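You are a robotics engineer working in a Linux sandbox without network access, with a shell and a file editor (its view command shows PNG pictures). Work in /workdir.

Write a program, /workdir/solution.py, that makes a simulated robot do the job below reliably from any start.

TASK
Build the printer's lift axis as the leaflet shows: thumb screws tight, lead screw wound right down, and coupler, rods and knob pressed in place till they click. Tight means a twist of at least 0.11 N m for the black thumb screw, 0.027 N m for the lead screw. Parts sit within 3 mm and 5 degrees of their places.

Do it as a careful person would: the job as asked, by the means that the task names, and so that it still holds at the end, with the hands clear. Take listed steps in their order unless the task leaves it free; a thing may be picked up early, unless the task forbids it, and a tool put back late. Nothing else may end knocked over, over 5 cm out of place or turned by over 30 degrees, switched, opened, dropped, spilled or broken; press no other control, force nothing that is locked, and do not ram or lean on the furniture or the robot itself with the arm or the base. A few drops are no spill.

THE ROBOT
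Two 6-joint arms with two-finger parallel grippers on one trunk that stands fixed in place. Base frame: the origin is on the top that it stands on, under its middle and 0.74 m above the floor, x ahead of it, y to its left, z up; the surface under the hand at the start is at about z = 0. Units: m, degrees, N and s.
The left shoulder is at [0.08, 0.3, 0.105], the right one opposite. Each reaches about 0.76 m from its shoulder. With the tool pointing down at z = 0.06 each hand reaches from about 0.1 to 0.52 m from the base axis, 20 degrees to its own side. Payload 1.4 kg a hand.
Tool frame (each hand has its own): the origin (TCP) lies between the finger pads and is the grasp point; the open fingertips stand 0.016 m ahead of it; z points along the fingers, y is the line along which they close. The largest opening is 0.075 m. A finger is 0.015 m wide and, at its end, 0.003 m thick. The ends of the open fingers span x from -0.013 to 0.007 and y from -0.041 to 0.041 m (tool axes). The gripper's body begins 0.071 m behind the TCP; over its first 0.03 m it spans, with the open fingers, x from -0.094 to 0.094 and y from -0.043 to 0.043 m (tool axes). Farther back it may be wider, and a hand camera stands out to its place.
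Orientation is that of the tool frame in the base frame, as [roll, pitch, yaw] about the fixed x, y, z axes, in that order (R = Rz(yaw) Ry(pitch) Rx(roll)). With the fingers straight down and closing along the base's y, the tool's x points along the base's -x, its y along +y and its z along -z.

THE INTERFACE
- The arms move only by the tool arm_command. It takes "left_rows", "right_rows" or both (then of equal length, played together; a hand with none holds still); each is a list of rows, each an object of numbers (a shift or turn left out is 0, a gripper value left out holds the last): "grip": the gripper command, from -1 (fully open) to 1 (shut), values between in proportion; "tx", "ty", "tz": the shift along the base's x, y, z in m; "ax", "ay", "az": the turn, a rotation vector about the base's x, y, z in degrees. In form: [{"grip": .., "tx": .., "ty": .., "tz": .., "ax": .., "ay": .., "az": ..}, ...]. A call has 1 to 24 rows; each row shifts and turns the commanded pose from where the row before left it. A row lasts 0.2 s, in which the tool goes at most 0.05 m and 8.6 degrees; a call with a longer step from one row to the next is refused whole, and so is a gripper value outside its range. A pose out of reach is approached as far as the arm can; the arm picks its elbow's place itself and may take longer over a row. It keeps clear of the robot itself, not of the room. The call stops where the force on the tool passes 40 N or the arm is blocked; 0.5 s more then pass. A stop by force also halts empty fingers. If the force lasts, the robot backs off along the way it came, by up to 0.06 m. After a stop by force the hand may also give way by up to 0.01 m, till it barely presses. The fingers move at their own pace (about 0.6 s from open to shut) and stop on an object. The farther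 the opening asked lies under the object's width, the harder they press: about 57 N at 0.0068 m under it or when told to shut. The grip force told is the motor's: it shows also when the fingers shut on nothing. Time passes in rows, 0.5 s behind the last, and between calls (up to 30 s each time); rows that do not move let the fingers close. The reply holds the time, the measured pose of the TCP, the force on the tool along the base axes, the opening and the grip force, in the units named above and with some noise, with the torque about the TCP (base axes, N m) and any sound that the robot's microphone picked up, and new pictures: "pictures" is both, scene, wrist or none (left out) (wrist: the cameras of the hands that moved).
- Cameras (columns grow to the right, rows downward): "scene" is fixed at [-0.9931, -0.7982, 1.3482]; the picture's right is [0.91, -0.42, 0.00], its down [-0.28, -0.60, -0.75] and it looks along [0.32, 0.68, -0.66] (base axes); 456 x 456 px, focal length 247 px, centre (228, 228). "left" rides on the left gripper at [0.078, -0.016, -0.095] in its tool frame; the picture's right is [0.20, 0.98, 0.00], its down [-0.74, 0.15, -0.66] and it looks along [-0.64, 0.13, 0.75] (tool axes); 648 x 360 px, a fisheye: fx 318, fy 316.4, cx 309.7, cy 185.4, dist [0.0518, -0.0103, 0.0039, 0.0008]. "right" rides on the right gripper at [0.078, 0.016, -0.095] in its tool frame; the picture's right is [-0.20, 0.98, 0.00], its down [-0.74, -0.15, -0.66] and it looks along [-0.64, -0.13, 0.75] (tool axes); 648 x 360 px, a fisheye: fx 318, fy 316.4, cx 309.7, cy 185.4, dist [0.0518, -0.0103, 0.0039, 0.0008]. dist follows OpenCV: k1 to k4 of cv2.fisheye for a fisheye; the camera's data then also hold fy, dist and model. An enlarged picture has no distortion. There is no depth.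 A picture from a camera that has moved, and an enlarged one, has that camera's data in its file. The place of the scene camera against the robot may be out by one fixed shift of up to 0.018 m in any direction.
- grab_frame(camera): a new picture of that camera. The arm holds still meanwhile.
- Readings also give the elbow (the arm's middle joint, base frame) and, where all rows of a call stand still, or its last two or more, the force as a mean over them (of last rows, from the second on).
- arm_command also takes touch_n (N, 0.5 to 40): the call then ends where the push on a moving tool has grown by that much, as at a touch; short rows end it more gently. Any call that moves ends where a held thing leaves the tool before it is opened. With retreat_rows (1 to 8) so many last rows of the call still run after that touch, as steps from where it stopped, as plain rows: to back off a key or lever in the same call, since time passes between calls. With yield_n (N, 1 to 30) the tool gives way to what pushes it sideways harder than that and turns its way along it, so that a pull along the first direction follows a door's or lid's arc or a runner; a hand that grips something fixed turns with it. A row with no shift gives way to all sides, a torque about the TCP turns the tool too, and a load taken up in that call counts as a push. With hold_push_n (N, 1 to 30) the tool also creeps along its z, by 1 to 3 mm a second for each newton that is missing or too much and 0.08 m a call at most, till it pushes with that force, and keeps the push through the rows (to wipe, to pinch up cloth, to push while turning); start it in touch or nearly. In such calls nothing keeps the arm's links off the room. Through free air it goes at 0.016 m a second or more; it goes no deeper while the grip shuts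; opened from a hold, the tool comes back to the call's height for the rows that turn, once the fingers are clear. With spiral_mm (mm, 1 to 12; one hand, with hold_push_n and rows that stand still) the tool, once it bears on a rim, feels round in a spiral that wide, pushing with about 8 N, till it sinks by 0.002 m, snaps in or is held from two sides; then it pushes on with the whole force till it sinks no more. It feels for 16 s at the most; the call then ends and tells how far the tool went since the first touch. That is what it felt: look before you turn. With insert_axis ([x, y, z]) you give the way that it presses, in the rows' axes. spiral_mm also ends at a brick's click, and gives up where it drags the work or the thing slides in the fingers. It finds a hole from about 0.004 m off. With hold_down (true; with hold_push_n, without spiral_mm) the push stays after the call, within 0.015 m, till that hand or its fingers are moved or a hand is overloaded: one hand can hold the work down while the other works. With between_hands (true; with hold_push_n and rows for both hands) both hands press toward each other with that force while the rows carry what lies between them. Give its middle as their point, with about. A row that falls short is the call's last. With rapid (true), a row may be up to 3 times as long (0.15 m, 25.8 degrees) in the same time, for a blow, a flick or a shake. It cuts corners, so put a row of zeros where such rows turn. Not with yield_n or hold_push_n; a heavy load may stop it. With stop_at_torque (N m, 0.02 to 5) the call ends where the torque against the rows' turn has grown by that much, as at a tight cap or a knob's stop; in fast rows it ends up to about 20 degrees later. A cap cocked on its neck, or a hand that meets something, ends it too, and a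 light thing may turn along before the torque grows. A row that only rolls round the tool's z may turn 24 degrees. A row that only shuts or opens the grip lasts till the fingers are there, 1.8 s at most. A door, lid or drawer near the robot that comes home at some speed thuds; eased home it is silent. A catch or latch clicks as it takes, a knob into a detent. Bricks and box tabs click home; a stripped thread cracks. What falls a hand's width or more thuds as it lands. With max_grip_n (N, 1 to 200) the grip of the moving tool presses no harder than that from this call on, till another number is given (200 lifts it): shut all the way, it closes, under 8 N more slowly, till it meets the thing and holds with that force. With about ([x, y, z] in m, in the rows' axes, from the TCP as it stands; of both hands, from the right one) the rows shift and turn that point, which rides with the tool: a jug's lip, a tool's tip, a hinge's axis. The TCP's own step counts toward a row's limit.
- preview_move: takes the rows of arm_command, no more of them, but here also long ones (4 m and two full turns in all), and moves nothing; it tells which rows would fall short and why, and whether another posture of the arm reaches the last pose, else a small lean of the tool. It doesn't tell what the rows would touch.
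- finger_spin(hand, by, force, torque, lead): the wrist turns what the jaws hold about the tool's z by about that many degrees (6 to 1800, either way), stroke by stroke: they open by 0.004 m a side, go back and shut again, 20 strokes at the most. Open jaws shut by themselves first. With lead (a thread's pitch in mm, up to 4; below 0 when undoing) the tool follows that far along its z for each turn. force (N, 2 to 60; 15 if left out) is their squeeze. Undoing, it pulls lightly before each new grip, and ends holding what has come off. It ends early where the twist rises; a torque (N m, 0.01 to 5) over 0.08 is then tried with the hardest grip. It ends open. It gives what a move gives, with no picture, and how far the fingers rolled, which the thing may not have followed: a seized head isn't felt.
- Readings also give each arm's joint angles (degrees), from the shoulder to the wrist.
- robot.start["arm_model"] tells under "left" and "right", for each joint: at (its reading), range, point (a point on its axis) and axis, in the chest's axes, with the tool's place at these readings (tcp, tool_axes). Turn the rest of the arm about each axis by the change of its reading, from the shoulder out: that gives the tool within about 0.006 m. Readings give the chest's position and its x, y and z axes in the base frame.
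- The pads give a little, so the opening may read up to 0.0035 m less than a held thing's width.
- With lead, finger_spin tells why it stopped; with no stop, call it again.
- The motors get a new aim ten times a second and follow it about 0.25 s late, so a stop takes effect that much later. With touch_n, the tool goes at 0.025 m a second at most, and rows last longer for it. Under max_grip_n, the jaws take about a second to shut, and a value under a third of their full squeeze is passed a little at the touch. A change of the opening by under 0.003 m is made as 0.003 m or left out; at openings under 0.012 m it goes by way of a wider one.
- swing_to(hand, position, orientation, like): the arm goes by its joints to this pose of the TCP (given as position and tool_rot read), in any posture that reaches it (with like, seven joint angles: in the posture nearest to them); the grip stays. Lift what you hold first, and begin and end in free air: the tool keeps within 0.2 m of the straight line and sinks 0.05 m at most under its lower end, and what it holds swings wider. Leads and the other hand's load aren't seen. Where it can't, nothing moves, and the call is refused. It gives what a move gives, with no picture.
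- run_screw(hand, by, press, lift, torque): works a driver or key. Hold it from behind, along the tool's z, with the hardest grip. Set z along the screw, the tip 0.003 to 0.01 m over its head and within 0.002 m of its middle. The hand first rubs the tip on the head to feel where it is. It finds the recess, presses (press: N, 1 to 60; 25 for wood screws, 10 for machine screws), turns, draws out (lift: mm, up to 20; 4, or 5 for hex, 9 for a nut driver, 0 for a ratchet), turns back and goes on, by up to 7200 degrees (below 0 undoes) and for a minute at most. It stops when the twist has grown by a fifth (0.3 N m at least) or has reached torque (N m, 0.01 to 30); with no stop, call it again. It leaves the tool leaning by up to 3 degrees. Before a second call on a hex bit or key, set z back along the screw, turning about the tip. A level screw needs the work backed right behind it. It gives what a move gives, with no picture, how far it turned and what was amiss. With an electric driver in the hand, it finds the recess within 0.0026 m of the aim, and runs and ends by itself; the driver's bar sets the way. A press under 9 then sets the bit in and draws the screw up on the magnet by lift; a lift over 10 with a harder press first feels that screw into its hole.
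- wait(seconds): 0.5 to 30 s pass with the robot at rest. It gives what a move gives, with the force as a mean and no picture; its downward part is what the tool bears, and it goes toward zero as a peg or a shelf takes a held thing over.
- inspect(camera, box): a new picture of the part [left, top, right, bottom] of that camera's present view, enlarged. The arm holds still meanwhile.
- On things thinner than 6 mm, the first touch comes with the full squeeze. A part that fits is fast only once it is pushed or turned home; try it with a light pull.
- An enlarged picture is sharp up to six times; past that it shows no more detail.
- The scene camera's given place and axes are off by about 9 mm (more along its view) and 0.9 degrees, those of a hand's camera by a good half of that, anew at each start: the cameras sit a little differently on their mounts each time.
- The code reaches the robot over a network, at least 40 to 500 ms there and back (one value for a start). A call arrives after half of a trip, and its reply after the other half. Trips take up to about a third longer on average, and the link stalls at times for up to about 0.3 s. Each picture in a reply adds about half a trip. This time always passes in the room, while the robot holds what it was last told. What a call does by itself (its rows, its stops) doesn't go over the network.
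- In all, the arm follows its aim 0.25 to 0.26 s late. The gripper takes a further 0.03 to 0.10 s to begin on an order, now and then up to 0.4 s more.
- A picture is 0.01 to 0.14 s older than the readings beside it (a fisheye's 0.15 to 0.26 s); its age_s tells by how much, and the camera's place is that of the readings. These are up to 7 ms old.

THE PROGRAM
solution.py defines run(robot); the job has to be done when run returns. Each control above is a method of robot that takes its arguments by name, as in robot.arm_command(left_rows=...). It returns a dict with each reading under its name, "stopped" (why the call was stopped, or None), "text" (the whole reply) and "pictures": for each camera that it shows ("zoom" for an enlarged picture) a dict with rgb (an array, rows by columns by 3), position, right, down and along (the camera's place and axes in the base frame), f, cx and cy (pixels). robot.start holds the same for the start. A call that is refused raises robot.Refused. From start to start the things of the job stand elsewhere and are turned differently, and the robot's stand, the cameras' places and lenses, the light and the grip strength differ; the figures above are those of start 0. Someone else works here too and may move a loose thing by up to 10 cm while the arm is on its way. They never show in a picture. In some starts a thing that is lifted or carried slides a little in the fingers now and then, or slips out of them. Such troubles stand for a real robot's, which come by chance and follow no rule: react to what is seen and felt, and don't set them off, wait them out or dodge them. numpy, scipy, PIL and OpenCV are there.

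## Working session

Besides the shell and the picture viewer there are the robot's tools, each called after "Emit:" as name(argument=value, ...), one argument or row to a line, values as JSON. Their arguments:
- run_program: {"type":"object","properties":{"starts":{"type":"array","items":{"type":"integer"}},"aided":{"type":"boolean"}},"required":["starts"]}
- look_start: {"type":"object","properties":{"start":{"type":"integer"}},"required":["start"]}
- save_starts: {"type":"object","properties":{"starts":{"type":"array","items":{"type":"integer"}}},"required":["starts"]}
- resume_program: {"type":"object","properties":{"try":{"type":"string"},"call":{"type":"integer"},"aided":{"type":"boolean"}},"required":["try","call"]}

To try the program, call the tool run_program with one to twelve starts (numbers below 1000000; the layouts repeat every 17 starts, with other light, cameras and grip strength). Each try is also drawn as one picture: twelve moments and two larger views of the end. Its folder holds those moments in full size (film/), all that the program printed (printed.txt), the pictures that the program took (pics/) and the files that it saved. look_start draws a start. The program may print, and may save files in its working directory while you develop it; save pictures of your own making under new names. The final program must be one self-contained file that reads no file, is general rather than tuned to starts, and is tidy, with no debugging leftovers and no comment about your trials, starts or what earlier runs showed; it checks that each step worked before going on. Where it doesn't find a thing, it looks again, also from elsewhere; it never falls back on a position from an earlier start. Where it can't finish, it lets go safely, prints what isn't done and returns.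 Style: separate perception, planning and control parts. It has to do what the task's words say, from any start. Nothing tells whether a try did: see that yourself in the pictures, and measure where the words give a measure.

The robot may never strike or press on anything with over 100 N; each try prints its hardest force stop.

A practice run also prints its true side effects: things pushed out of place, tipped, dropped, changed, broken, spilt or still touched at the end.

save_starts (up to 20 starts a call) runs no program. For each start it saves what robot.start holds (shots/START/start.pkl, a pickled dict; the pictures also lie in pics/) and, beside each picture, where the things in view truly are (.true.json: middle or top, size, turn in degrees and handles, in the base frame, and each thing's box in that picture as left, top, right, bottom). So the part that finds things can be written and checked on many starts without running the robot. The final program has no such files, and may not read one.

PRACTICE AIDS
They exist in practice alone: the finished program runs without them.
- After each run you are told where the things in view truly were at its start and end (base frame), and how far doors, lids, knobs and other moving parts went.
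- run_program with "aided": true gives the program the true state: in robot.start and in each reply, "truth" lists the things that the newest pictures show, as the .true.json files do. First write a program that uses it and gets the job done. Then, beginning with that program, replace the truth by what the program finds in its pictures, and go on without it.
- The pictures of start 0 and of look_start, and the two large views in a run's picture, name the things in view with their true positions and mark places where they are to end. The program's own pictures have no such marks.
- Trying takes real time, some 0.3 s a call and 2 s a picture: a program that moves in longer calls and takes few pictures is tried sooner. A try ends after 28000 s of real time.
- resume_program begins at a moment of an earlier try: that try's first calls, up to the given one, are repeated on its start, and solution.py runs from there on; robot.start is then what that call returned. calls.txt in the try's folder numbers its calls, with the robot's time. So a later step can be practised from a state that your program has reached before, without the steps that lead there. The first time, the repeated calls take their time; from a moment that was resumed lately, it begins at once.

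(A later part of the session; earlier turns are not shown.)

```bash
cd /workdir; wc -l dev/src/*; cat solution.py; ls runs | tail -12
```

```text
   137 dev/src/a_geometry.py
   118 dev/src/b_shapes.py
   161 dev/src/b_tparts.py
   172 dev/src/c_robot.py
   266 dev/src/d_edges.py
   176 dev/src/e_belief.py
   403 dev/src/f_eyes.py
   149 dev/src/f_map.py
   213 dev/src/g_plan.py
   429 dev/src/g_tgrasp.py
   206 dev/src/h_control.py
   469 dev/src/i_skills.py
   276 dev/src/j_find.py
   255 dev/src/j_job.py
  3430 total
import sys; sys.path.insert(0,'/workdir/dev')
from exp import *
@guarded
def run(robot):
    x=restore(robot,'047_start15','0707');dropping(0,1,['rod','lead screw'],0.6,1)
    x.run();TRACE.say('END',note(x))
047_start0
047_start12
047_start13
047_start14
047_start15
047_start16
047_start8
048_start15
049_start15
050_start15
051_start15
052_start15
```

```bash
cd /workdir; ls runs/052_start15 | head -30; grep -n "out of reach" runs/052_start15/log.txt | cut -c1-700 | head -8
```

```text
0707.ck
0750.ck
0825.ck
0866.ck
0913.ck
calls.txt
film
film.png
fits
log.txt
pics
printed.txt
solution.py
128:[919 1638]   reply arm_command {} None ['left hand out of reach, approached as far as the arm can: row 1 (row 1: the arm would meet the other arm; short by 0.006 m and 1.0 degrees)']
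129:[920 1640] MISHAP Setback the left arm stopped: a pose was out of reach ['fit', 'fetch', 'take', 'grasp', 'glide', 'follow']
131:[926 1651]   reply arm_command {} None ["right hand out of reach, approached as far as the arm can: row 19 (row 19: the arm would meet the robot's body; short by 0.014 m and 7.0 degrees)"]
132:[927 1657] MISHAP Setback the right arm stopped: a pose was out of reach ['fit', 'fetch', 'take', 'grasp', 'approach', 'bad', 'travel', 'follow']
134:[930 1659]   reply arm_command {} None ["right hand out of reach, approached as far as the arm can: row 1 (row 1: the arm would meet the robot's body; short by 0.006 m and 2.0 degrees)"]
135:[931 1661] MISHAP Setback the right arm stopped: a pose was out of reach ['fit', 'fetch', 'take', 'grasp', 'approach', 'bad', 'travel', 'follow']
138:[938 1676]   reply arm_command {} None ['left hand out of reach, approached as far as the arm can: row 4 (row 4: the arm would meet the other arm; short by 0.004 m and 0.0 degrees)']
139:[939 1679] MISHAP Setback the left arm stopped: a pose was out of reach ['fit', 'fetch', 'take', 'grasp', 'glide', 'follow']
```

```bash
cd /workdir/dev; cat src/c_robot.py src/g_plan.py src/h_control.py
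```

```text
# ======================================================================================
# Model of the robot
# ======================================================================================

HANDS = ('left', 'right')
SIDE = {'left': 1, 'right': -1}
OTHER = {'left': 'right', 'right': 'left'}
LINKS = np.array([[0.06, 0, 0.064], [0.02, 0, 0.041], [0, 0, 0.264], [-0.06, 0, 0.245],
                  [0, 0, 0.074], [0, 0, 0.035], [0.044, 0, 0.1314]])
JOINT_AXES = (2, 1, 1, 1, 0, 2)
LOWEST = np.array([-148.0, -88, 25, -88, -88, -118])
HIGHEST = np.array([173.0, 118, 175, 88, 88, 118])
DOWN = frame(np.diag([-1.0, 1.0, -1.0]))
FULL_OPENING = 0.0748
PINCH = np.array([-1.0, 0.0, 9.0]) * MM
STIFFNESS = np.radians([80.0, 80, 80, 10, 10, 10])


def camera_of(hand):
    return hand + ' camera'


def shoulder(hand):
    return np.array([LINKS[0, 0], 0.3 * SIDE[hand], 0.0])


def joints_of(hand, reported):
    """The six joint angles of the model from the seven of a reading."""
    q = np.array(reported, float)[[0, 1, 3, 4, 5, 6]] - [0, 0, 0, 0, 90, 0]
    return q * [-SIDE[hand], 1, 1, 1, -SIDE[hand], -SIDE[hand]]


def chain(hand, q):
    """Frames of the six joints and of the tool; q may hold many postures."""
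    q = np.radians(q)
    frames = np.zeros(q.shape[:-1] + (7, 4, 4))
    frames[..., range(4), range(4)] = 1
    frames[..., :3, 3] = LINKS
    frames[..., 0, 1, 3] = shoulder(hand)[1]
    for j, axis in enumerate(JOINT_AXES):
        a, b = (axis + 1) % 3, (axis + 2) % 3
        frames[..., j, a, a] = frames[..., j, b, b] = np.cos(q[..., j])
        frames[..., j, b, a] = np.sin(q[..., j])
        frames[..., j, a, b] = -frames[..., j, b, a]
    for j in range(1, 7):
        frames[..., j, :, :] = frames[..., j - 1, :, :] @ frames[..., j, :, :]
    return frames


def tool_at(hand, q):
    return chain(hand, q)[..., 6, :, :]


def joint_twists(frames):
    """How each joint (columns) moves the tool, as twists in the base frame."""
    axes = np.array([frames[j, :3, axis] for j, axis in enumerate(JOINT_AXES)])
    return np.c_[np.cross(frames[:6, :3, 3], axes), axes].T


def solve_joints(hand, T):
    """Joint angles for tool poses; NaN where the arm is too short."""
    R = T[..., :3, :3]
    wrist = T[..., :3, 3] - R @ (LINKS[5] + LINKS[6]) - shoulder(hand)
    base = np.arctan2(wrist[..., 1], wrist[..., 0])
    cos, sin = np.cos(base)[..., None], np.sin(base)[..., None]
    ahead, aside = cos * R[..., 0, :] + sin * R[..., 1, :], cos * R[..., 1, :] - sin * R[..., 0, :]
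    pitch = np.arctan2(ahead[..., 2], R[..., 2, 2]) % (2 * np.pi)
    u = np.hypot(wrist[..., 0], wrist[..., 1]) - LINKS[1, 0] - LINKS[4, 2] * np.sin(pitch)
    v = wrist[..., 2] - LINKS[0, 2] - LINKS[1, 2] - LINKS[4, 2] * np.cos(pitch)
    upper, fore = LINKS[2, 2], norm(LINKS[3])
    bend = (u * u + v * v - upper ** 2 - fore ** 2) / (2 * upper * fore)
    bend = np.arccos(np.where(np.abs(bend) < 1, bend, np.nan))
    lift = np.arctan2(u, v) - np.arctan2(fore * np.sin(bend), upper + fore * np.cos(bend))
    elbow = bend + np.arctan2(-LINKS[3, 0], LINKS[3, 2])
    return np.degrees(np.stack([base, lift, elbow, pitch - lift - elbow,
                                -np.arcsin(np.clip(aside[..., 2], -1, 1)),
                                np.arctan2(aside[..., 0], aside[..., 1])], -1))


def wrist_reach(q):
    """How far the wrist is ahead of the shoulder's upright axis; near that axis the arm can't be steered."""
    upper, fore, hand = np.radians(np.cumsum(q[..., 1:4], -1)).T
    return (LINKS[1, 0] + LINKS[2, 2] * np.sin(upper) + LINKS[3, 2] * np.sin(fore) + LINKS[3, 0] * np.cos(fore)
            + LINKS[4, 2] * np.sin(hand))


def weight_torques(frames, weights):
    """What weights (last joint that carries it, place, N) put on each joint, in N m."""
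    torques = np.zeros(frames.shape[:-3] + (6,))
    for j, axis in enumerate(JOINT_AXES):
        lever = sum(np.asarray(weight)[..., None] * (place - frames[..., j, :3, 3])
                    for joint, place, weight in weights if joint >= j)
        direction = frames[..., j, :3, axis]
        torques[..., j] = direction[..., 1] * lever[..., 0] - direction[..., 0] * lever[..., 1]
    return torques


def load_torques(frames, load):
    return weight_torques(frames, [(5, frames[..., 6, :3, :] @ np.r_[PINCH, 1], load)])


def gravity_torques(frames, load):
    at = frames[..., :3, 3]
    links = [(j, (at[..., j, :] + at[..., j + 1, :]) / 2, weight) for j, weight in ((1, 12.8), (2, 9.8), (3, 4.6))]
    return weight_torques(frames, links + [(4, at[..., 5, :], 3.6), (5, frames[..., 6, :3, :] @ [-0.04, 0, -0.09, 1], 6.9)]
                          ) + load_torques(frames, load)


def yielding(hand, q, load):
    """How far the soft joints give way to a downward force between the fingers, in degrees."""
    return load_torques(chain(hand, q), load) / STIFFNESS


def strongest_push(hand, q):
    """The downward push, in N, beyond which the motors' aim lies so far ahead that the arm counts as blocked."""
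    give = tool_at(hand, q + yielding(hand, q, 1.0)) - tool_at(hand, q)
    return 0.085 / np.linalg.norm(give[..., :3, 3], axis=-1)


# A finger's cross-sections in mm: z, far edge in x, and outer face from the pad's plane.
FINGER_SECTIONS = np.array([[16.6, -7.0, 2.9], [-9.3, -31.0, 7.5], [-47.7, -70.0, 23.6], [-58.0, -92.0, 23.6]])
FINGER_FACE = 5.0


def finger_corners(opening, side, sections):
    return MM * np.array([[x, side * (y + opening / 2 / MM), z] for z, far, outer in sections
                          for x in (far, FINGER_FACE) for y in (0.0, outer)])


def finger_bodies(opening):
    return [Hull(finger_corners(opening, side, FINGER_SECTIONS[i:i + 2]), 'finger')
            for side in (-1, 1) for i in range(len(FINGER_SECTIONS) - 1)]


def finger_balls(opening):
    """Balls (x, y, z, radius) that fill the fingers, in the tool frame."""
    balls = []
    for z, count in ((14.6, 3), (9, 3), (2, 4), (-6, 4), (-15, 4), (-26, 4), (-39, 4), (-54, 5)):
        far, outer = (np.interp(-z, -FINGER_SECTIONS[:, 0], FINGER_SECTIONS[:, k]) for k in (1, 2))
        radius = max(2.0, outer / 2)
        for x in np.linspace(far + 0.8 * radius, FINGER_FACE - 0.8 * radius, count):
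            balls += [(x, side * (opening / 2 / MM + outer / 2), z, radius) for side in (-1, 1)]
    heels = [(-86, side * (opening / 2 / MM + y), -58, 9) for side in (-1, 1) for y in (6, 18)]
    return np.array(balls + heels) * MM


def hand_balls(hand):
    """Balls that fill the gripper's body and its camera, in the tool frame."""
    aside = -16 * SIDE[hand]
    rails = [(x, y, -79, 14) for x in (-82, -58, -32, -6) for y in (-34, 34)]
    racks = [(x, y, -71, 14) for x in (-82, -63, -44, -25, -6) for y in (-18, 0, 18)]
    body = [(-44, 0, z, 36) for z in (-112, -145, -180)]
    camera = [(x, aside * (x + 44) / 129, 0.1 * x - 114, 10) for x in (2, 20, 38, 56)] + [(85, aside, -103, 22)]
    return np.array(racks + rails + body + camera) * MM


# Balls that fill the arm: the joint whose frame they ride in, and (x, y, z, radius) in mm.
ARM_BALLS = [(0, [(0, 0, -30, 42), (20, -15, 41, 40), (20, 15, 41, 40)]),
             (1, [(0, 0, z, 38) for z in (50, 100, 150, 205)] + [(0, 0, 264, 42)]),
             (2, [(-60, 0, z, 40) for z in (30, 100, 170, 245)]),
             (3, [(-55, 0, 30, 36), (-62, 0, 74, 40)])]
BELOW_ELBOW = 7


def arm_balls(frames, on_tool):
    """Balls of the whole arm at these frames, for one posture or many; on_tool come first."""
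    groups = [(6, on_tool)] + [(joint, np.array(balls) * MM) for joint, balls in ARM_BALLS]
    centres = [balls[:, :3] @ np.swapaxes(frames[..., joint, :3, :3], -1, -2) + frames[..., joint, None, :3, 3]
               for joint, balls in groups]
    return np.concatenate(centres, -2), np.concatenate([balls[:, 3] for _, balls in groups])


# ======================================================================================
# Planning
# ======================================================================================

class Clutter:
    """All that stands on the table beside the known parts, from its height on each cell of a map."""

    def __init__(self, table):
        self.cell, self.ground = 2 * table.CELL, table.grid[1::2, 1::2] - table.CELL / 2
        self.heights, self.hollows = (cv2.dilate(layer, np.ones((2, 2)))[1::2, 1::2] for layer in table.heights())
        self.low, self.levels = np.r_[self.ground[0, 0], 0.0], np.arange(0, 0.33, self.cell)
        self.extent = (np.r_[self.heights.shape, len(self.levels)] - 1) * self.cell / 2
        self.pose = shift(*self.low + self.extent)
        self.erase(TRUNK, 0.03)

    def erase(self, blocks, margin):
        """Takes the cells under and round known things out of the clutter."""
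        ground = np.c_[self.ground.reshape(-1, 2), np.zeros(self.heights.size)]
        self.clear(np.min([block.distance(ground) for block in blocks], 0).reshape(self.heights.shape) < margin)

    def thin(self, table):
        """Takes the cells out of the clutter that a newer map shows bare, and the slivers left beside them."""
        seen, votes = table.level(0.004)
        bare = ((seen > 0.7) & (votes['wood'] > 0.5 * seen))[1::2, 1::2]
        broad = cv2.morphologyEx(((self.heights > 0) & ~bare).astype(np.uint8), cv2.MORPH_OPEN, np.ones((3, 3)))
        self.clear((broad == 0) & (cv2.dilate((bare & (self.heights > 0)).astype(np.uint8), np.ones((5, 5))) > 0))

    def clear(self, cells):
        self.heights[cells] = 0
        free = (self.heights[..., None] <= self.levels) | (self.levels > 0) & (self.levels < self.hollows[..., None])
        self.field = distance_transform_edt(free) * self.cell - self.cell / 2

    def carve(self, point, radius):
        """Takes a ball out of the clutter."""
        cells = np.moveaxis(np.indices(self.field.shape), 0, -1) * self.cell + self.low
        self.field = np.maximum(self.field, radius - np.linalg.norm(cells - point, axis=-1))

    def distance(self, points):
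        return map_coordinates(self.field, ((points - self.low) / self.cell).T, order=1, mode='nearest')


TRUNK = [Block(shift(0, 0, 0.25), (0.042, 0.042, 0.25), True),
         Block(np.eye(4), (0.062, 0.062, 0.015), True),
         *(Block(shift(*shoulder(hand)), (0.044, 0.044, 0.064), True) for hand in HANDS),
         *(Block(shift(*shoulder(hand)), (0.038, 0.102, 0.012)) for hand in HANDS)]
WIDE_BERTH = 0.03
FOOTING = Block(np.eye(4), (0.040, 0.113, 0.081))
BRACKET = Block(shift(0.0134, 0, 0.0326), (0.0284, 0.014, 0.0185))


def guard_gap(hand, q, balls):
    """How far balls on the tool stay outside the room that the robot's own guard keeps free, at these readings."""
    frames = chain(hand, q)
    centres = arm_balls(frames, balls)[0][:, :len(balls)]
    at_shoulder = (centres - shoulder(hand)).reshape(-1, 3)
    slope = np.abs(at_shoulder) @ [0, 0.539, 0.842] - 0.101
    on_bracket = ((centres - frames[:, 0, None, :3, 3]) @ frames[:, 0, :3, :3]).reshape(-1, 3)
    gap = np.min([np.maximum(FOOTING.distance(at_shoulder), slope), BRACKET.distance(on_bracket) - 0.026,
                  np.linalg.norm(centres[..., :2], axis=-1).ravel() - 0.05], 0)
    return (gap.reshape(len(q), -1) - balls[:, 3]).min(1)


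def gaps(centres, radii, blocks):
    """How far each ball is from the table and the blocks, up to a wide berth."""
    points, radius = centres.reshape(-1, 3), np.broadcast_to(radii, centres.shape[:-1]).ravel()
    gap = np.minimum(points[:, 2] - radius, WIDE_BERTH)
    if len(points):
        reach = radius + WIDE_BERTH
        low, high = (points - reach[:, None]).T.copy(), (points + reach[:, None]).T.copy()
        least, most = low.min(1), high.max(1)
        for block in blocks:
            a, b = block.pose[:3, 3] - block.extent, block.pose[:3, 3] + block.extent
            if (b > least).all() and (a < most).all():
                near = np.flatnonzero((low[2] < b[2]) & (low[0] < b[0]) & (high[0] > a[0])
                                      & (low[1] < b[1]) & (high[1] > a[1]))
                gap[near] = np.minimum(gap[near], block.distance(points[near]) - radius[near])
    return gap.reshape(centres.shape[:-1])


def body_balls(belief, hand, q, opening):
    """Balls of an arm at one or more postures, as the other arm must avoid them."""
    fingers = finger_balls(opening)
    centres, radii = arm_balls(belief.links(hand, q), np.vstack([fingers[-26:], fingers[:20:3], hand_balls(hand)]))
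    return centres.reshape(-1, 3), np.broadcast_to(radii, centres.shape[:-1]).ravel()


class Space:
    """The room as one arm meets it, with its fingers at some opening and perhaps a part in them."""

    def __init__(self, belief, hand, blocks, opening, cargo=None, other=None):
        self.belief, self.hand, self.blocks, self.other = belief, hand, blocks + TRUNK, other
        self.fingers = finger_balls(opening)
        self.on_tool = np.vstack([self.fingers, hand_balls(hand)] + ([] if cargo is None else [cargo]))
        self.bare = len(self.fingers) + len(hand_balls(hand))

    def slack(self, q):
        """Degrees left to the nearest joint limit; negative beyond it."""
        reading = q - self.belief.errors[self.hand][0]
        return np.nan_to_num(np.minimum(reading - LOWEST, HIGHEST - reading).min(-1), nan=-90.0)

    def clearance(self, q):
        """The least gap between the arm and anything else, for each posture. The body needs more."""
        q = np.atleast_2d(q)
        centres, radii = arm_balls(self.belief.links(self.hand, q), self.on_tool)
        count = len(self.on_tool)
        moving = np.r_[:count, count + BELOW_ELBOW:len(radii)]
        gap = gaps(centres[:, moving], radii[moving], self.blocks).min(1)
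        gap = np.minimum(gap, wrist_reach(q) - 0.055)
        coarse = np.r_[:6, 8:len(self.fingers) - 4:3, len(self.fingers) - 4:count]
        own = count + np.arange(BELOW_ELBOW)
        apart = np.linalg.norm(centres[:, coarse, None] - centres[:, None, own], axis=-1)
        gap = np.minimum(gap, (apart - radii[coarse, None] - radii[own]).min((1, 2)) - 0.006)
        close = np.flatnonzero(np.minimum(*(np.linalg.norm(centres[:, 0, :2] - axis, axis=1) for axis in (0, shoulder(self.hand)[:2]))) < 0.26)
        if len(close):
            guarded = guard_gap(self.hand, q[close] - self.belief.errors[self.hand][0], self.on_tool[coarse[coarse < self.bare]])
            gap[close] = np.minimum(gap[close], guarded - self.belief.shyness)
        if self.other is not None:
            mine = np.r_[coarse, count + BELOW_ELBOW - 2:len(radii)]
            apart = cdist(centres[:, mine].reshape(-1, 3), self.other[0]) - self.other[1]
            gap = np.minimum(gap, (apart.min(1).reshape(len(q), -1) - radii[mine]).min(1) - 0.02)
        return gap

    def ill_luck(self, q):
        """A cost for postures like those at which something has just gone wrong."""
        away = np.linalg.norm((q[:, None] - np.reshape(self.belief.unlucky[self.hand], (-1, 6))) * JOINT_SWEEP, axis=-1)
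        return 0.8 * np.exp(-(away / 0.07) ** 2).sum(1)

    def postures(self, poses, least_slack=2.0):
        """Joint angles and clearance for tool poses; the clearance is -1 out of reach."""
        q = self.belief.solve(self.hand, poses)
        gap = np.full(q.shape[:-1], -1.0)
        reachable = self.slack(q) >= least_slack
        if reachable.any():
            chosen = q[reachable]
            gap[reachable] = np.concatenate([self.clearance(chosen[i:i + 120]) for i in range(0, len(chosen), 120)])
        return q, gap

    def route(self, start, goal, berth=0.018):
        """Postures that lead from start to goal in straight legs of the joints, or None.

        The way keeps a berth from all things, but near its ends only as much as these have. Where none
        is soon found, the legs that the arm has lately come by count as short."""
        rng, nodes = np.random.default_rng(0), np.array([start, goal])
        at_ends, blocked, free, trodden = self.clearance(nodes) - 0.002, set(), set(), ()

        def clear(q):
            away = cdist(q * JOINT_SWEEP, np.array([start, goal]) * JOINT_SWEEP)
            needed = (at_ends + np.maximum(0, 0.2 * away - 0.008)).min(1)
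            return self.clearance(q) >= np.minimum(berth, needed)

        for count in (0, 30, 90, 200):
            stones = self.stepping_stones(start, goal, count, rng)
            nodes = np.vstack([nodes, stones[clear(stones)]]) if len(stones) else nodes
            if count == 90:
                trodden = len(nodes) + np.arange(len(self.belief.trodden[self.hand]))
                nodes = np.vstack([nodes, *self.belief.trodden[self.hand]])
            apart = cdist(nodes * JOINT_SWEEP, nodes * JOINT_SWEEP) + 0.03
            lengths = apart.copy()
            for a, b in zip(trodden, trodden[1:]):
                lengths[a, b] = lengths[b, a] = 0.1 * apart[a, b]
            for a, b in blocked:
                lengths[a, b] = lengths[b, a] = 0
            for _ in range(200):
                before, way = dijkstra(lengths, indices=1, return_predecessors=True)[1], [0]
                if before[0] < 0:
                    break
                while way[-1] != 1:
                    way.append(before[way[-1]])
                for a, b in zip(way, way[1:]):
                    if (a, b) not in free and not clear(np.linspace(nodes[a], nodes[b], int(apart[a, b] / 0.012))).all():
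                        blocked.add((a, b))
                        lengths[a, b] = lengths[b, a] = 0
                        break
                    free.add((a, b))
                else:
                    return nodes[way[1:]]
        return None

    def stepping_stones(self, start, goal, count, rng):
        """Postures between two others and above them, some a little way from either, and some with the arm folded."""
        if not count:
            return np.zeros((0, 6))
        share = np.clip(rng.uniform(-0.4, 1.4, (count, 1)), 0, 1)
        lifted = rng.uniform([-25, -50, -40, -45, -20, -25], [25, 5, 25, 20, 20, 25], (count, 6))
        q = start + share * (goal - start) + lifted * rng.uniform(0.2, 1.2, (count, 1))
        swings = rng.uniform(min(start[0], goal[0]) - 30, max(start[0], goal[0]) + 30, count // 3)
        q[:len(swings), 0] = swings
        folded = [np.r_[a[0], b[1:]] for a in (start, goal) for b in (start, goal, PARKED, RAISED) if a is not b]
        near = []
        for T in self.belief.frames(self.hand, np.array([start, goal]))[:, 6]:
            near += [moved(T, rise * Z) for rise in (0.03, 0.06, 0.1) if count < 50]
            for back, aside, tilt in rng.uniform([0, -0.08, -25], [0.08, 0.03, 25], (count // 6, 3)):
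                near.append(T @ shift(aside, 0, -back) @ turn(Y, tilt))
        q = np.vstack([q, folded, self.belief.solve(self.hand, np.array(near))])
        return q[self.slack(q) > 2]


PARKED, RAISED = np.array([42.0, -26, 100, 78, 0, 0]), np.array([0.0, -20, 75, 60, 0, 0])
JOINT_SWEEP = np.radians([0.35, 0.4, 0.38, 0.27, 0.2, 0.14])


def viewing_poses(mount, target, distances, elevations, rolls, asides):
    """Tool poses whose camera sees the target from these places, past the fingertips and so many degrees aside."""
    grids = np.meshgrid(distances, elevations, np.arange(0, 360, 12), rolls, (8, 17), asides)
    d, elevation, azimuth, roll, past, aside = (grid.ravel() for grid in grids)
    sight = Rotation.from_euler('ZYX', np.c_[azimuth, elevation, roll], degrees=True)
    axis = sight * Rotation.from_euler('YZ', np.c_[-past, aside], degrees=True)
    camera = np.tile(np.eye(4), (len(d), 1, 1))
    camera[:, :3, :3] = axis.as_matrix() @ np.c_[Y, Z, X]
    camera[:, :3, 3] = target - d[:, None] * sight.apply(X)
    return camera @ inverse(mount)


# ======================================================================================
# Control
# ======================================================================================

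class Setback(Exception):
    """Something did not go as planned; the step may be tried again."""


class Link:
    """Talks to the robot and keeps its newest readings."""

    def __init__(self, robot, belief):
        self.robot, self.belief = robot, belief
        self.readings, self.clicks = {}, 0
        self.take(robot.start)

    def take(self, reply):
        self.readings.update(reply)
        self.clicks += any(line.startswith('heard') and ('snap' in line or 'click' in line) for line in reply['text'].splitlines())
        for hand in HANDS:
            if hand + '_position' in reply:
                q = solve_joints(hand, self.read_pose(hand))
                coarse = joints_of(hand, reply[hand + '_joint angles'])
                self.belief.note_joints(hand, q if np.abs(q - coarse).max() < 0.5 else coarse)
        return reply

    def call(self, control, **arguments):
        try:
            reply = getattr(self.robot, control)(**arguments)
        except self.robot.Refused as refusal:
            self.belief.shyness = min(0.015, self.belief.shyness + 0.005 * ('body' in str(refusal)))
            raise Setback(f'{control} was refused: {refusal}') from refusal
        TRACE('call', control=control, arguments=arguments, reply=reply)
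        return self.take(reply)

    def picture(self, hand, box=None):
        if box is None:
            return self.call('grab_frame', camera=hand)['pictures'][hand]
        return self.call('inspect', camera=hand, box=box)['pictures']['zoom']

    def read_pose(self, hand):
        axes = Rotation.from_euler('xyz', self.readings[hand + '_tool_rot'], degrees=True).as_matrix()
        return frame(axes, self.readings[hand + '_position'])

    def opening(self, hand):
        return self.readings[hand + '_gripper_width']

    def force(self, hand):
        return np.array(self.readings[hand + '_wrist_force'])

    def clock(self):
        return self.readings['clock']


def row_between(A, B):
    shift_, turn_ = B[:3, 3] - A[:3, 3], np.degrees(to_twist(frame(B[:3, :3] @ A[:3, :3].T))[3:])
    return dict(zip(('tx', 'ty', 'tz', 'ax', 'ay', 'az'), map(float, np.r_[shift_, turn_])))


def grip_for(opening):
    return float(np.clip(1 - opening / 0.0378, -1, 1)) if opening < FULL_OPENING - 0.001 else -1.0


class Arm:
    """Moves one hand to true poses.

    The joints are springs with friction, so each is aimed ahead by its slack and by what the load
    and the wanted push bend it."""

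    USUAL_SLACK = np.array([0.2, 0.3, 0.45, 0.38, 0.36, 0.4])
    USUAL_TRAIL = np.array([0.0, 0.17, -0.3, 0.12, -0.1, 0.0])

    def __init__(self, link, belief, hand):
        self.link, self.belief, self.hand = link, belief, hand
        self.aim = belief.reading[hand].copy()
        self.trail, self.slack = self.USUAL_TRAIL.copy(), self.USUAL_SLACK.copy()
        self.weight, self.push, self.astray = 0.0, 0.0, False

    def joints(self):
        return self.belief.true_joints(self.hand)

    def pose(self):
        return self.belief.pose(self.hand)

    def opening(self):
        return self.link.opening(self.hand)

    def carry(self, weight):
        self.weight = self.belief.load[self.hand] = weight

    def send(self, aims, grip=None, rest=0, **options):
        """Plays one row for each aim of the joints; gives the last reply."""
        poses = tool_at(self.hand, np.vstack([self.aim, aims]))
        rows = [row_between(A, B) for A, B in zip(poses, poses[1:])] + [{} for _ in range(rest)]
        if grip is not None:
            rows[0]['grip'] = grip
        for first in range(0, len(rows), 24):
            reply = self.link.call('arm_command', **{self.hand + '_rows': rows[first:first + 24]}, **options)
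            if 'out of reach' in reply['text']:
                self.find_aim()
                return {**reply, 'stopped': 'a pose was out of reach'}
            if reply['stopped']:
                self.lose_aim()
                return reply
        self.aim = aims[-1].copy()
        return reply

    def lose_aim(self):
        self.aim, self.push = self.belief.reading[self.hand].copy(), 0.0
        self.belief.load[self.hand] = self.weight

    def find_aim(self):
        """Sets the motors' aim to where the arm stands; if the robot refuses that here, it is done after the next move."""
        self.lose_aim()
        place, orientation, joints = (self.link.readings[self.hand + key] for key in ('_position', '_tool_rot', '_joint angles'))
        try:
            self.link.call('swing_to', hand=self.hand, position=place, orientation=orientation, like=joints)
            self.astray = False
        except Setback:
            self.astray = True

    def follow(self, path, pace=1.0, grip=None, rest=1, push=None, **options):
        """Goes through true postures from where the arm stands.

        A push (N, downward) is given where the hand touches something."""
        path = np.vstack([self.joints(), path])
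        start = self.belief.reading[self.hand]
        fine = np.linspace(0, len(path) - 1, max(40, 4 * len(path)))
        path = np.c_[tuple(np.interp(fine, np.arange(len(path)), joint) for joint in path.T)]
        ahead = path[np.minimum(np.arange(len(path)) + 10, len(path) - 1)]
        behind = path[np.maximum(np.arange(len(path)) - (30 if len(fine) == 40 else 10), 0)]
        way = np.where(np.abs(ahead - behind) > 0.025, np.sign(ahead - behind), 0.0)
        pushes = np.interp(np.arange(len(path)), [0, 39], [self.push, push or 0.0])
        self.push = push or 0.0
        self.belief.load[self.hand] = self.weight - self.push
        readings = self.belief.readings_for(self.hand, path, np.where(way == 0, self.belief.play[self.hand], way))
        bend = yielding(self.hand, path, self.weight - pushes)
        aims = np.clip(readings + self.trail + way * self.slack - bend, LOWEST - [0, 0, 20, 0, 0, 0], HIGHEST)
        reply = self.send(self.paced(aims, pace), grip, rest, **options)
        if push is None:
            if reply['stopped']:
                raise Setback(f'the {self.hand} arm stopped: {reply["stopped"]}')
            if self.astray:
                self.find_aim()
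            else:
                self.learn_friction(way[-1], self.belief.reading[self.hand] - start, readings[-1] - start)
        return reply

    def paced(self, aims, pace):
        """Picks the aims that make rows of even length, with a gentle start and end."""
        aims = np.vstack([np.linspace(self.aim, aims[0], 12), aims[1:]])
        poses = tool_at(self.hand, aims)
        steps = np.linalg.norm(np.diff(poses[:, :3, 3], axis=0), axis=1) / 0.042
        turns = np.linalg.norm(np.diff(poses[:, :3, :3], axis=0), axis=(1, 2)) / np.sqrt(2) / np.radians(7.4)
        rows = np.r_[0, np.cumsum(np.maximum(steps, turns) / pace + 1e-9)]
        count = int(np.ceil(rows[-1]))
        lengths = np.r_[0.6, np.ones(count - 1), 0.4] if rows[-1] > 0.6 else np.ones(1)
        marks = np.cumsum(lengths) / lengths.sum() * rows[-1]
        return np.c_[tuple(np.interp(marks, rows, joint) for joint in aims.T)]

    def learn_friction(self, way, went, asked):
        short = np.clip(asked - went, -0.7, 0.7)
        stuck = np.abs(went) < 0.05
        short = np.where(stuck, way * np.minimum(np.abs(asked), 0.15), short)
        self.trail = np.clip(self.trail + 0.3 * short, self.USUAL_TRAIL - 1.2, self.USUAL_TRAIL + 1.2)
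        self.slack = np.clip(self.slack + 0.05 * way * short, 0.3 * self.USUAL_SLACK, 2 * self.USUAL_SLACK)

    def line(self, goal, point=(0, 0, 0)):
        """Postures that carry a point of the tool straight to where it lies at the goal pose."""
        at = shift(*point)
        A, B = self.pose() @ at, goal @ at
        twist = to_twist(inverse(A) @ B)
        count = 1 + int(max(norm(twist[:3]) / 0.006, np.degrees(norm(twist[3:])) / 3))
        return self.postures([between(A, B, share) @ inverse(at) for share in np.arange(1, count + 1) / count])

    def postures(self, poses):
        path = self.belief.solve(self.hand, np.array(poses))
        beyond = np.maximum(LOWEST - path, path - HIGHEST) + self.belief.errors[self.hand][0] * np.sign(-path)
        if not (beyond < 3).all() or np.abs(np.diff(np.vstack([self.joints(), path]), axis=0)).max() > 40:
            raise Setback('a pose is out of reach')
        return path

    def glide(self, goal, point=(0, 0, 0), pace=0.5, **options):
        return self.follow(self.line(goal, point), pace, **options)

    def miss(self, goal, point):
        return apply(self.pose(), point) - apply(goal, point)

    def settle(self, goal, point=(0, 0, 0), within=0.0005, tries=10):
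        """Corrects the pose till a point of the tool is over its place; gives the sideways miss, inf if the tool is held up."""
        for attempt in range(tries):
            miss = self.miss(goal, point)
            TRACE('settle', miss=(miss * 1e3).round(1), dq=(self.joints() - self.belief.solve(self.hand, goal)).round(2))
            if attempt > 1 and miss[2] > 0.005:
                return np.inf
            if norm(miss * [1, 1, 0.4]) < within * (1 + 0.1 * attempt) and norm(to_twist(inverse(goal) @ self.pose())[3:]) < 0.015:
                break
            self.glide(goal, point, rest=0)
        TRACE('settled', q=self.belief.reading[self.hand], F=self.link.force(self.hand))
        return norm(self.miss(goal, point)[:2])

    def grip(self, opening, force=None):
        limit = {} if force is None else {'max_grip_n': force}
        return self.link.call('arm_command', **{self.hand + '_rows': [{'grip': grip_for(opening)}]}, **limit)
```

```bash
cd /workdir; sed -n 118,175p runs/052_start15/log.txt | cut -c1-260
```

```text
[901 1610] enter name=sleeve 2 attempt=1 push=0.0 past=0.4537 F=[ 1.  -1.7  3. ]
[902 1613] enter name=sleeve 2 attempt=1 push=4.0 past=-0.1225 F=[ 0.3 -0.1  6.6]
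[907 1620] enter name=sleeve 2 attempt=2 push=0.0 past=0.3878 F=[ 0.8 -0.9  2.8]
[908 1623] enter name=sleeve 2 attempt=2 push=4.0 past=12.3708 F=[ 0.1 -1.3  0.9]
[910 1627] lowered name=sleeve 2 height=20.1955 floor=16.0 F=[-0.9 -0.8  1.1] lat=[-1.4  1.3]
[913 1630] fit#64 left sleeve 2 sup 0.97 n 134 surprise 1.6  [-1.4 -1.1  0.2 -0.1 -0.3 -0.4]
[913 1630] check name=sleeve 2 seen=True off=[0.2419 0.7423 0.2476] angle=0.3608
[913 1630] STEP fit the carriage cpu 17 rss 186 foot [0.188, -0.08] -117 | sleeve 1 [0, 0, 0]/0 | sleeve 2 [-1, 0, 0]/0
[913 1630] move name=carriage hand=left cost=5.2572 tilt=32.0 pinch=[0.022 0.    0.01 ] relay=False
[918 1638] fit#65 left carriage sup 0.96 n 190 surprise 2.1  [-0.6  2.2 -1.   0.   0.2  0.1]
[919 1638]   reply arm_command {} None ['left hand out of reach, approached as far as the arm can: row 1 (row 1: the arm would meet the other arm; short by 0.006 m and 1.0 degrees)']
[920 1640] MISHAP Setback the left arm stopped: a pose was out of reach ['fit', 'fetch', 'take', 'grasp', 'glide', 'follow']
[922 1642] move name=carriage hand=right cost=5.5584 tilt=20.0 pinch=[0.04 0.   0.01] relay=False
[926 1651]   reply arm_command {} None ["right hand out of reach, approached as far as the arm can: row 19 (row 19: the arm would meet the robot's body; short by 0.014 m and 7.0 degrees)"]
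[927 1657] MISHAP Setback the right arm stopped: a pose was out of reach ['fit', 'fetch', 'take', 'grasp', 'approach', 'bad', 'travel', 'follow']
[929 1659] move name=carriage hand=right cost=6.2115 tilt=20.0 pinch=[0.04 0.   0.01] relay=False
[930 1659]   reply arm_command {} None ["right hand out of reach, approached as far as the arm can: row 1 (row 1: the arm would meet the robot's body; short by 0.006 m and 2.0 degrees)"]
[931 1661] MISHAP Setback the right arm stopped: a pose was out of reach ['fit', 'fetch', 'take', 'grasp', 'approach', 'bad', 'travel', 'follow']
[933 1663] move name=carriage hand=left cost=6.5959 tilt=32.0 pinch=[-0.022  0.     0.01 ] relay=False
[937 1676] fit#66 left carriage sup 0.92 n 220 surprise 1.3  [-1.3  0.3 -0.5 -0.   0.1  0.1]
[938 1676]   reply arm_command {} None ['left hand out of reach, approached as far as the arm can: row 4 (row 4: the arm would meet the other arm; short by 0.004 m and 0.0 degrees)']
[939 1679] MISHAP Setback the left arm stopped: a pose was out of reach ['fit', 'fetch', 'take', 'grasp', 'glide', 'follow']
[941 1681] move name=carriage hand=right cost=6.791 tilt=20.0 pinch=[0.04 0.   0.01] relay=False
[945 1690]   reply arm_command {} None ["right hand out of reach, approached as far as the arm can: row 19 (row 19: the arm would meet the robot's body; short by 0.013 m and 7.0 degrees)"]
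[946 1696] MISHAP Setback the right arm stopped: a pose was out of reach ['fit', 'fetch', 'take', 'grasp', 'approach', 'bad', 'travel', 'follow']
[948 1698] move name=carriage hand=right cost=7.6593 tilt=20.0 pinch=[0.04 0.   0.01] relay=False
[949 1698]   reply arm_command {} None ["right hand out of reach, approached as far as the arm can: row 1 (row 1: the arm would meet the robot's body; short by 0.005 m and 1.0 degrees)"]
[950 1700] MISHAP Setback the right arm stopped: a pose was out of reach ['fit', 'fetch', 'take', 'grasp', 'approach', 'bad', 'travel', 'follow']
[952 1702] move name=carriage hand=right cost=8.5361 tilt=20.0 pinch=[0.04 0.   0.01] relay=False
[953 1702]   reply arm_command {} None ["right hand out of reach, approached as far as the arm can: row 1 (row 1: the arm would meet the robot's body; short by 0.006 m and 2.0 degrees)"]
[954 1704] MISHAP Setback the right arm stopped: a pose was out of reach ['fit', 'fetch', 'take', 'grasp', 'approach', 'bad', 'travel', 'follow']
[956 1706] move name=carriage hand=right cost=5.0361 tilt=0.0 pinch=[0.     0.     0.0092] relay=[0.295, -0.195, 0.0]
[958 1715]   reply arm_command {} None ["right hand out of reach, approached as far as the arm can: row 1 (row 1: the arm would meet the robot's body; short by 0.005 m and 1.0 degrees)"]
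[959 1717] MISHAP Setback the right arm stopped: a pose was out of reach ['fit', 'fetch', 'take', 'grasp', 'approach', 'bad', 'travel', 'follow']
[961 1719] move name=carriage hand=right cost=5.8883 tilt=0.0 pinch=[0.     0.     0.0092] relay=[0.295, -0.195, 0.0]
[962 1719]   reply arm_command {} None ["right hand out of reach, approached as far as the arm can: row 1 (row 1: the arm would meet the robot's body; short by 0.007 m and 2.0 degrees)"]
[963 1728] MISHAP Setback the right arm stopped: a pose was out of reach ['fit', 'fetch', 'take', 'grasp', 'approach', 'bad', 'travel', 'follow']
[965 1730] move name=carriage hand=right cost=6.7427 tilt=0.0 pinch=[0.     0.     0.0092] relay=[0.295, -0.195, 0.0]
[966 1730]   reply arm_command {} None ["right hand out of reach, approached as far as the arm can: row 1 (row 1: the arm would meet the robot's body; short by 0.007 m and 2.0 degrees)"]
[967 1740] MISHAP Setback the right arm stopped: a pose was out of reach ['fit', 'fetch', 'take', 'grasp', 'approach', 'bad', 'travel', 'follow']
[969 1741] move name=carriage hand=left cost=6.8339 tilt=20.0 pinch=[-0.04  0.    0.01] relay=[0.325, -0.09, 0.0]
[973 1761] fit#67 left carriage sup 0.93 n 220 surprise 0.5  [ 0.4  0.1 -0.1  0.   0.  -0. ]
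[974 1761]   reply arm_command {} None ['left hand out of reach, approached as far as the arm can: row 2 (row 2: the arm would meet the other arm; short by 0.012 m and 0.0 degrees)']
[975 1764] MISHAP Setback the left arm stopped: a pose was out of reach ['fit', 'fetch', 'take', 'grasp', 'glide', 'follow']
[977 1766] move name=carriage hand=right cost=7.6281 tilt=0.0 pinch=[0.     0.     0.0092] relay=[0.295, -0.195, 0.0]
[981 1782]   reply arm_command {} None ["right hand out of reach, approached as far as the arm can: row 18 (row 18: the arm would meet the robot's body; short by 0.004 m and 3.0 degrees)"]
[982 1788] MISHAP Setback the right arm stopped: a pose was out of reach ['fit', 'fetch', 'take', 'grasp', 'approach', 'bad', 'travel', 'follow']
[984 1790] move name=carriage hand=right cost=8.042 tilt=0.0 pinch=[0.     0.     0.0092] relay=[0.295, -0.195, 0.0]
[985 1790]   reply arm_command {} None ["right hand out of reach, approached as far as the arm can: row 1 (row 1: the arm would meet the robot's body; short by 0.007 m and 3.0 degrees)"]
[986 1800] MISHAP Setback the right arm stopped: a pose was out of reach ['fit', 'fetch', 'take', 'grasp', 'approach', 'bad', 'travel', 'follow']
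[988 1802] move name=carriage hand=left cost=8.0772 tilt=20.0 pinch=[-0.04  0.    0.01] relay=[0.325, -0.09, 0.0]
[992 1823] fit#68 left carriage sup 0.93 n 220 surprise 0.5  [-0.   0.2 -0.2  0.   0.   0. ]
[993 1823]   reply arm_command {} None ['left hand out of reach, approached as far as the arm can: row 2 (row 2: the arm would meet the other arm; short by 0.007 m and 0.0 degrees)']
[994 1825] MISHAP Setback the left arm stopped: a pose was out of reach ['fit', 'fetch', 'take', 'grasp', 'glide', 'follow']
[1001 1838] END foot [0.188, -0.08] -117 | sleeve 1 [0, 0, 0]/0 | sleeve 2 [-1, 0, 0]/0
```

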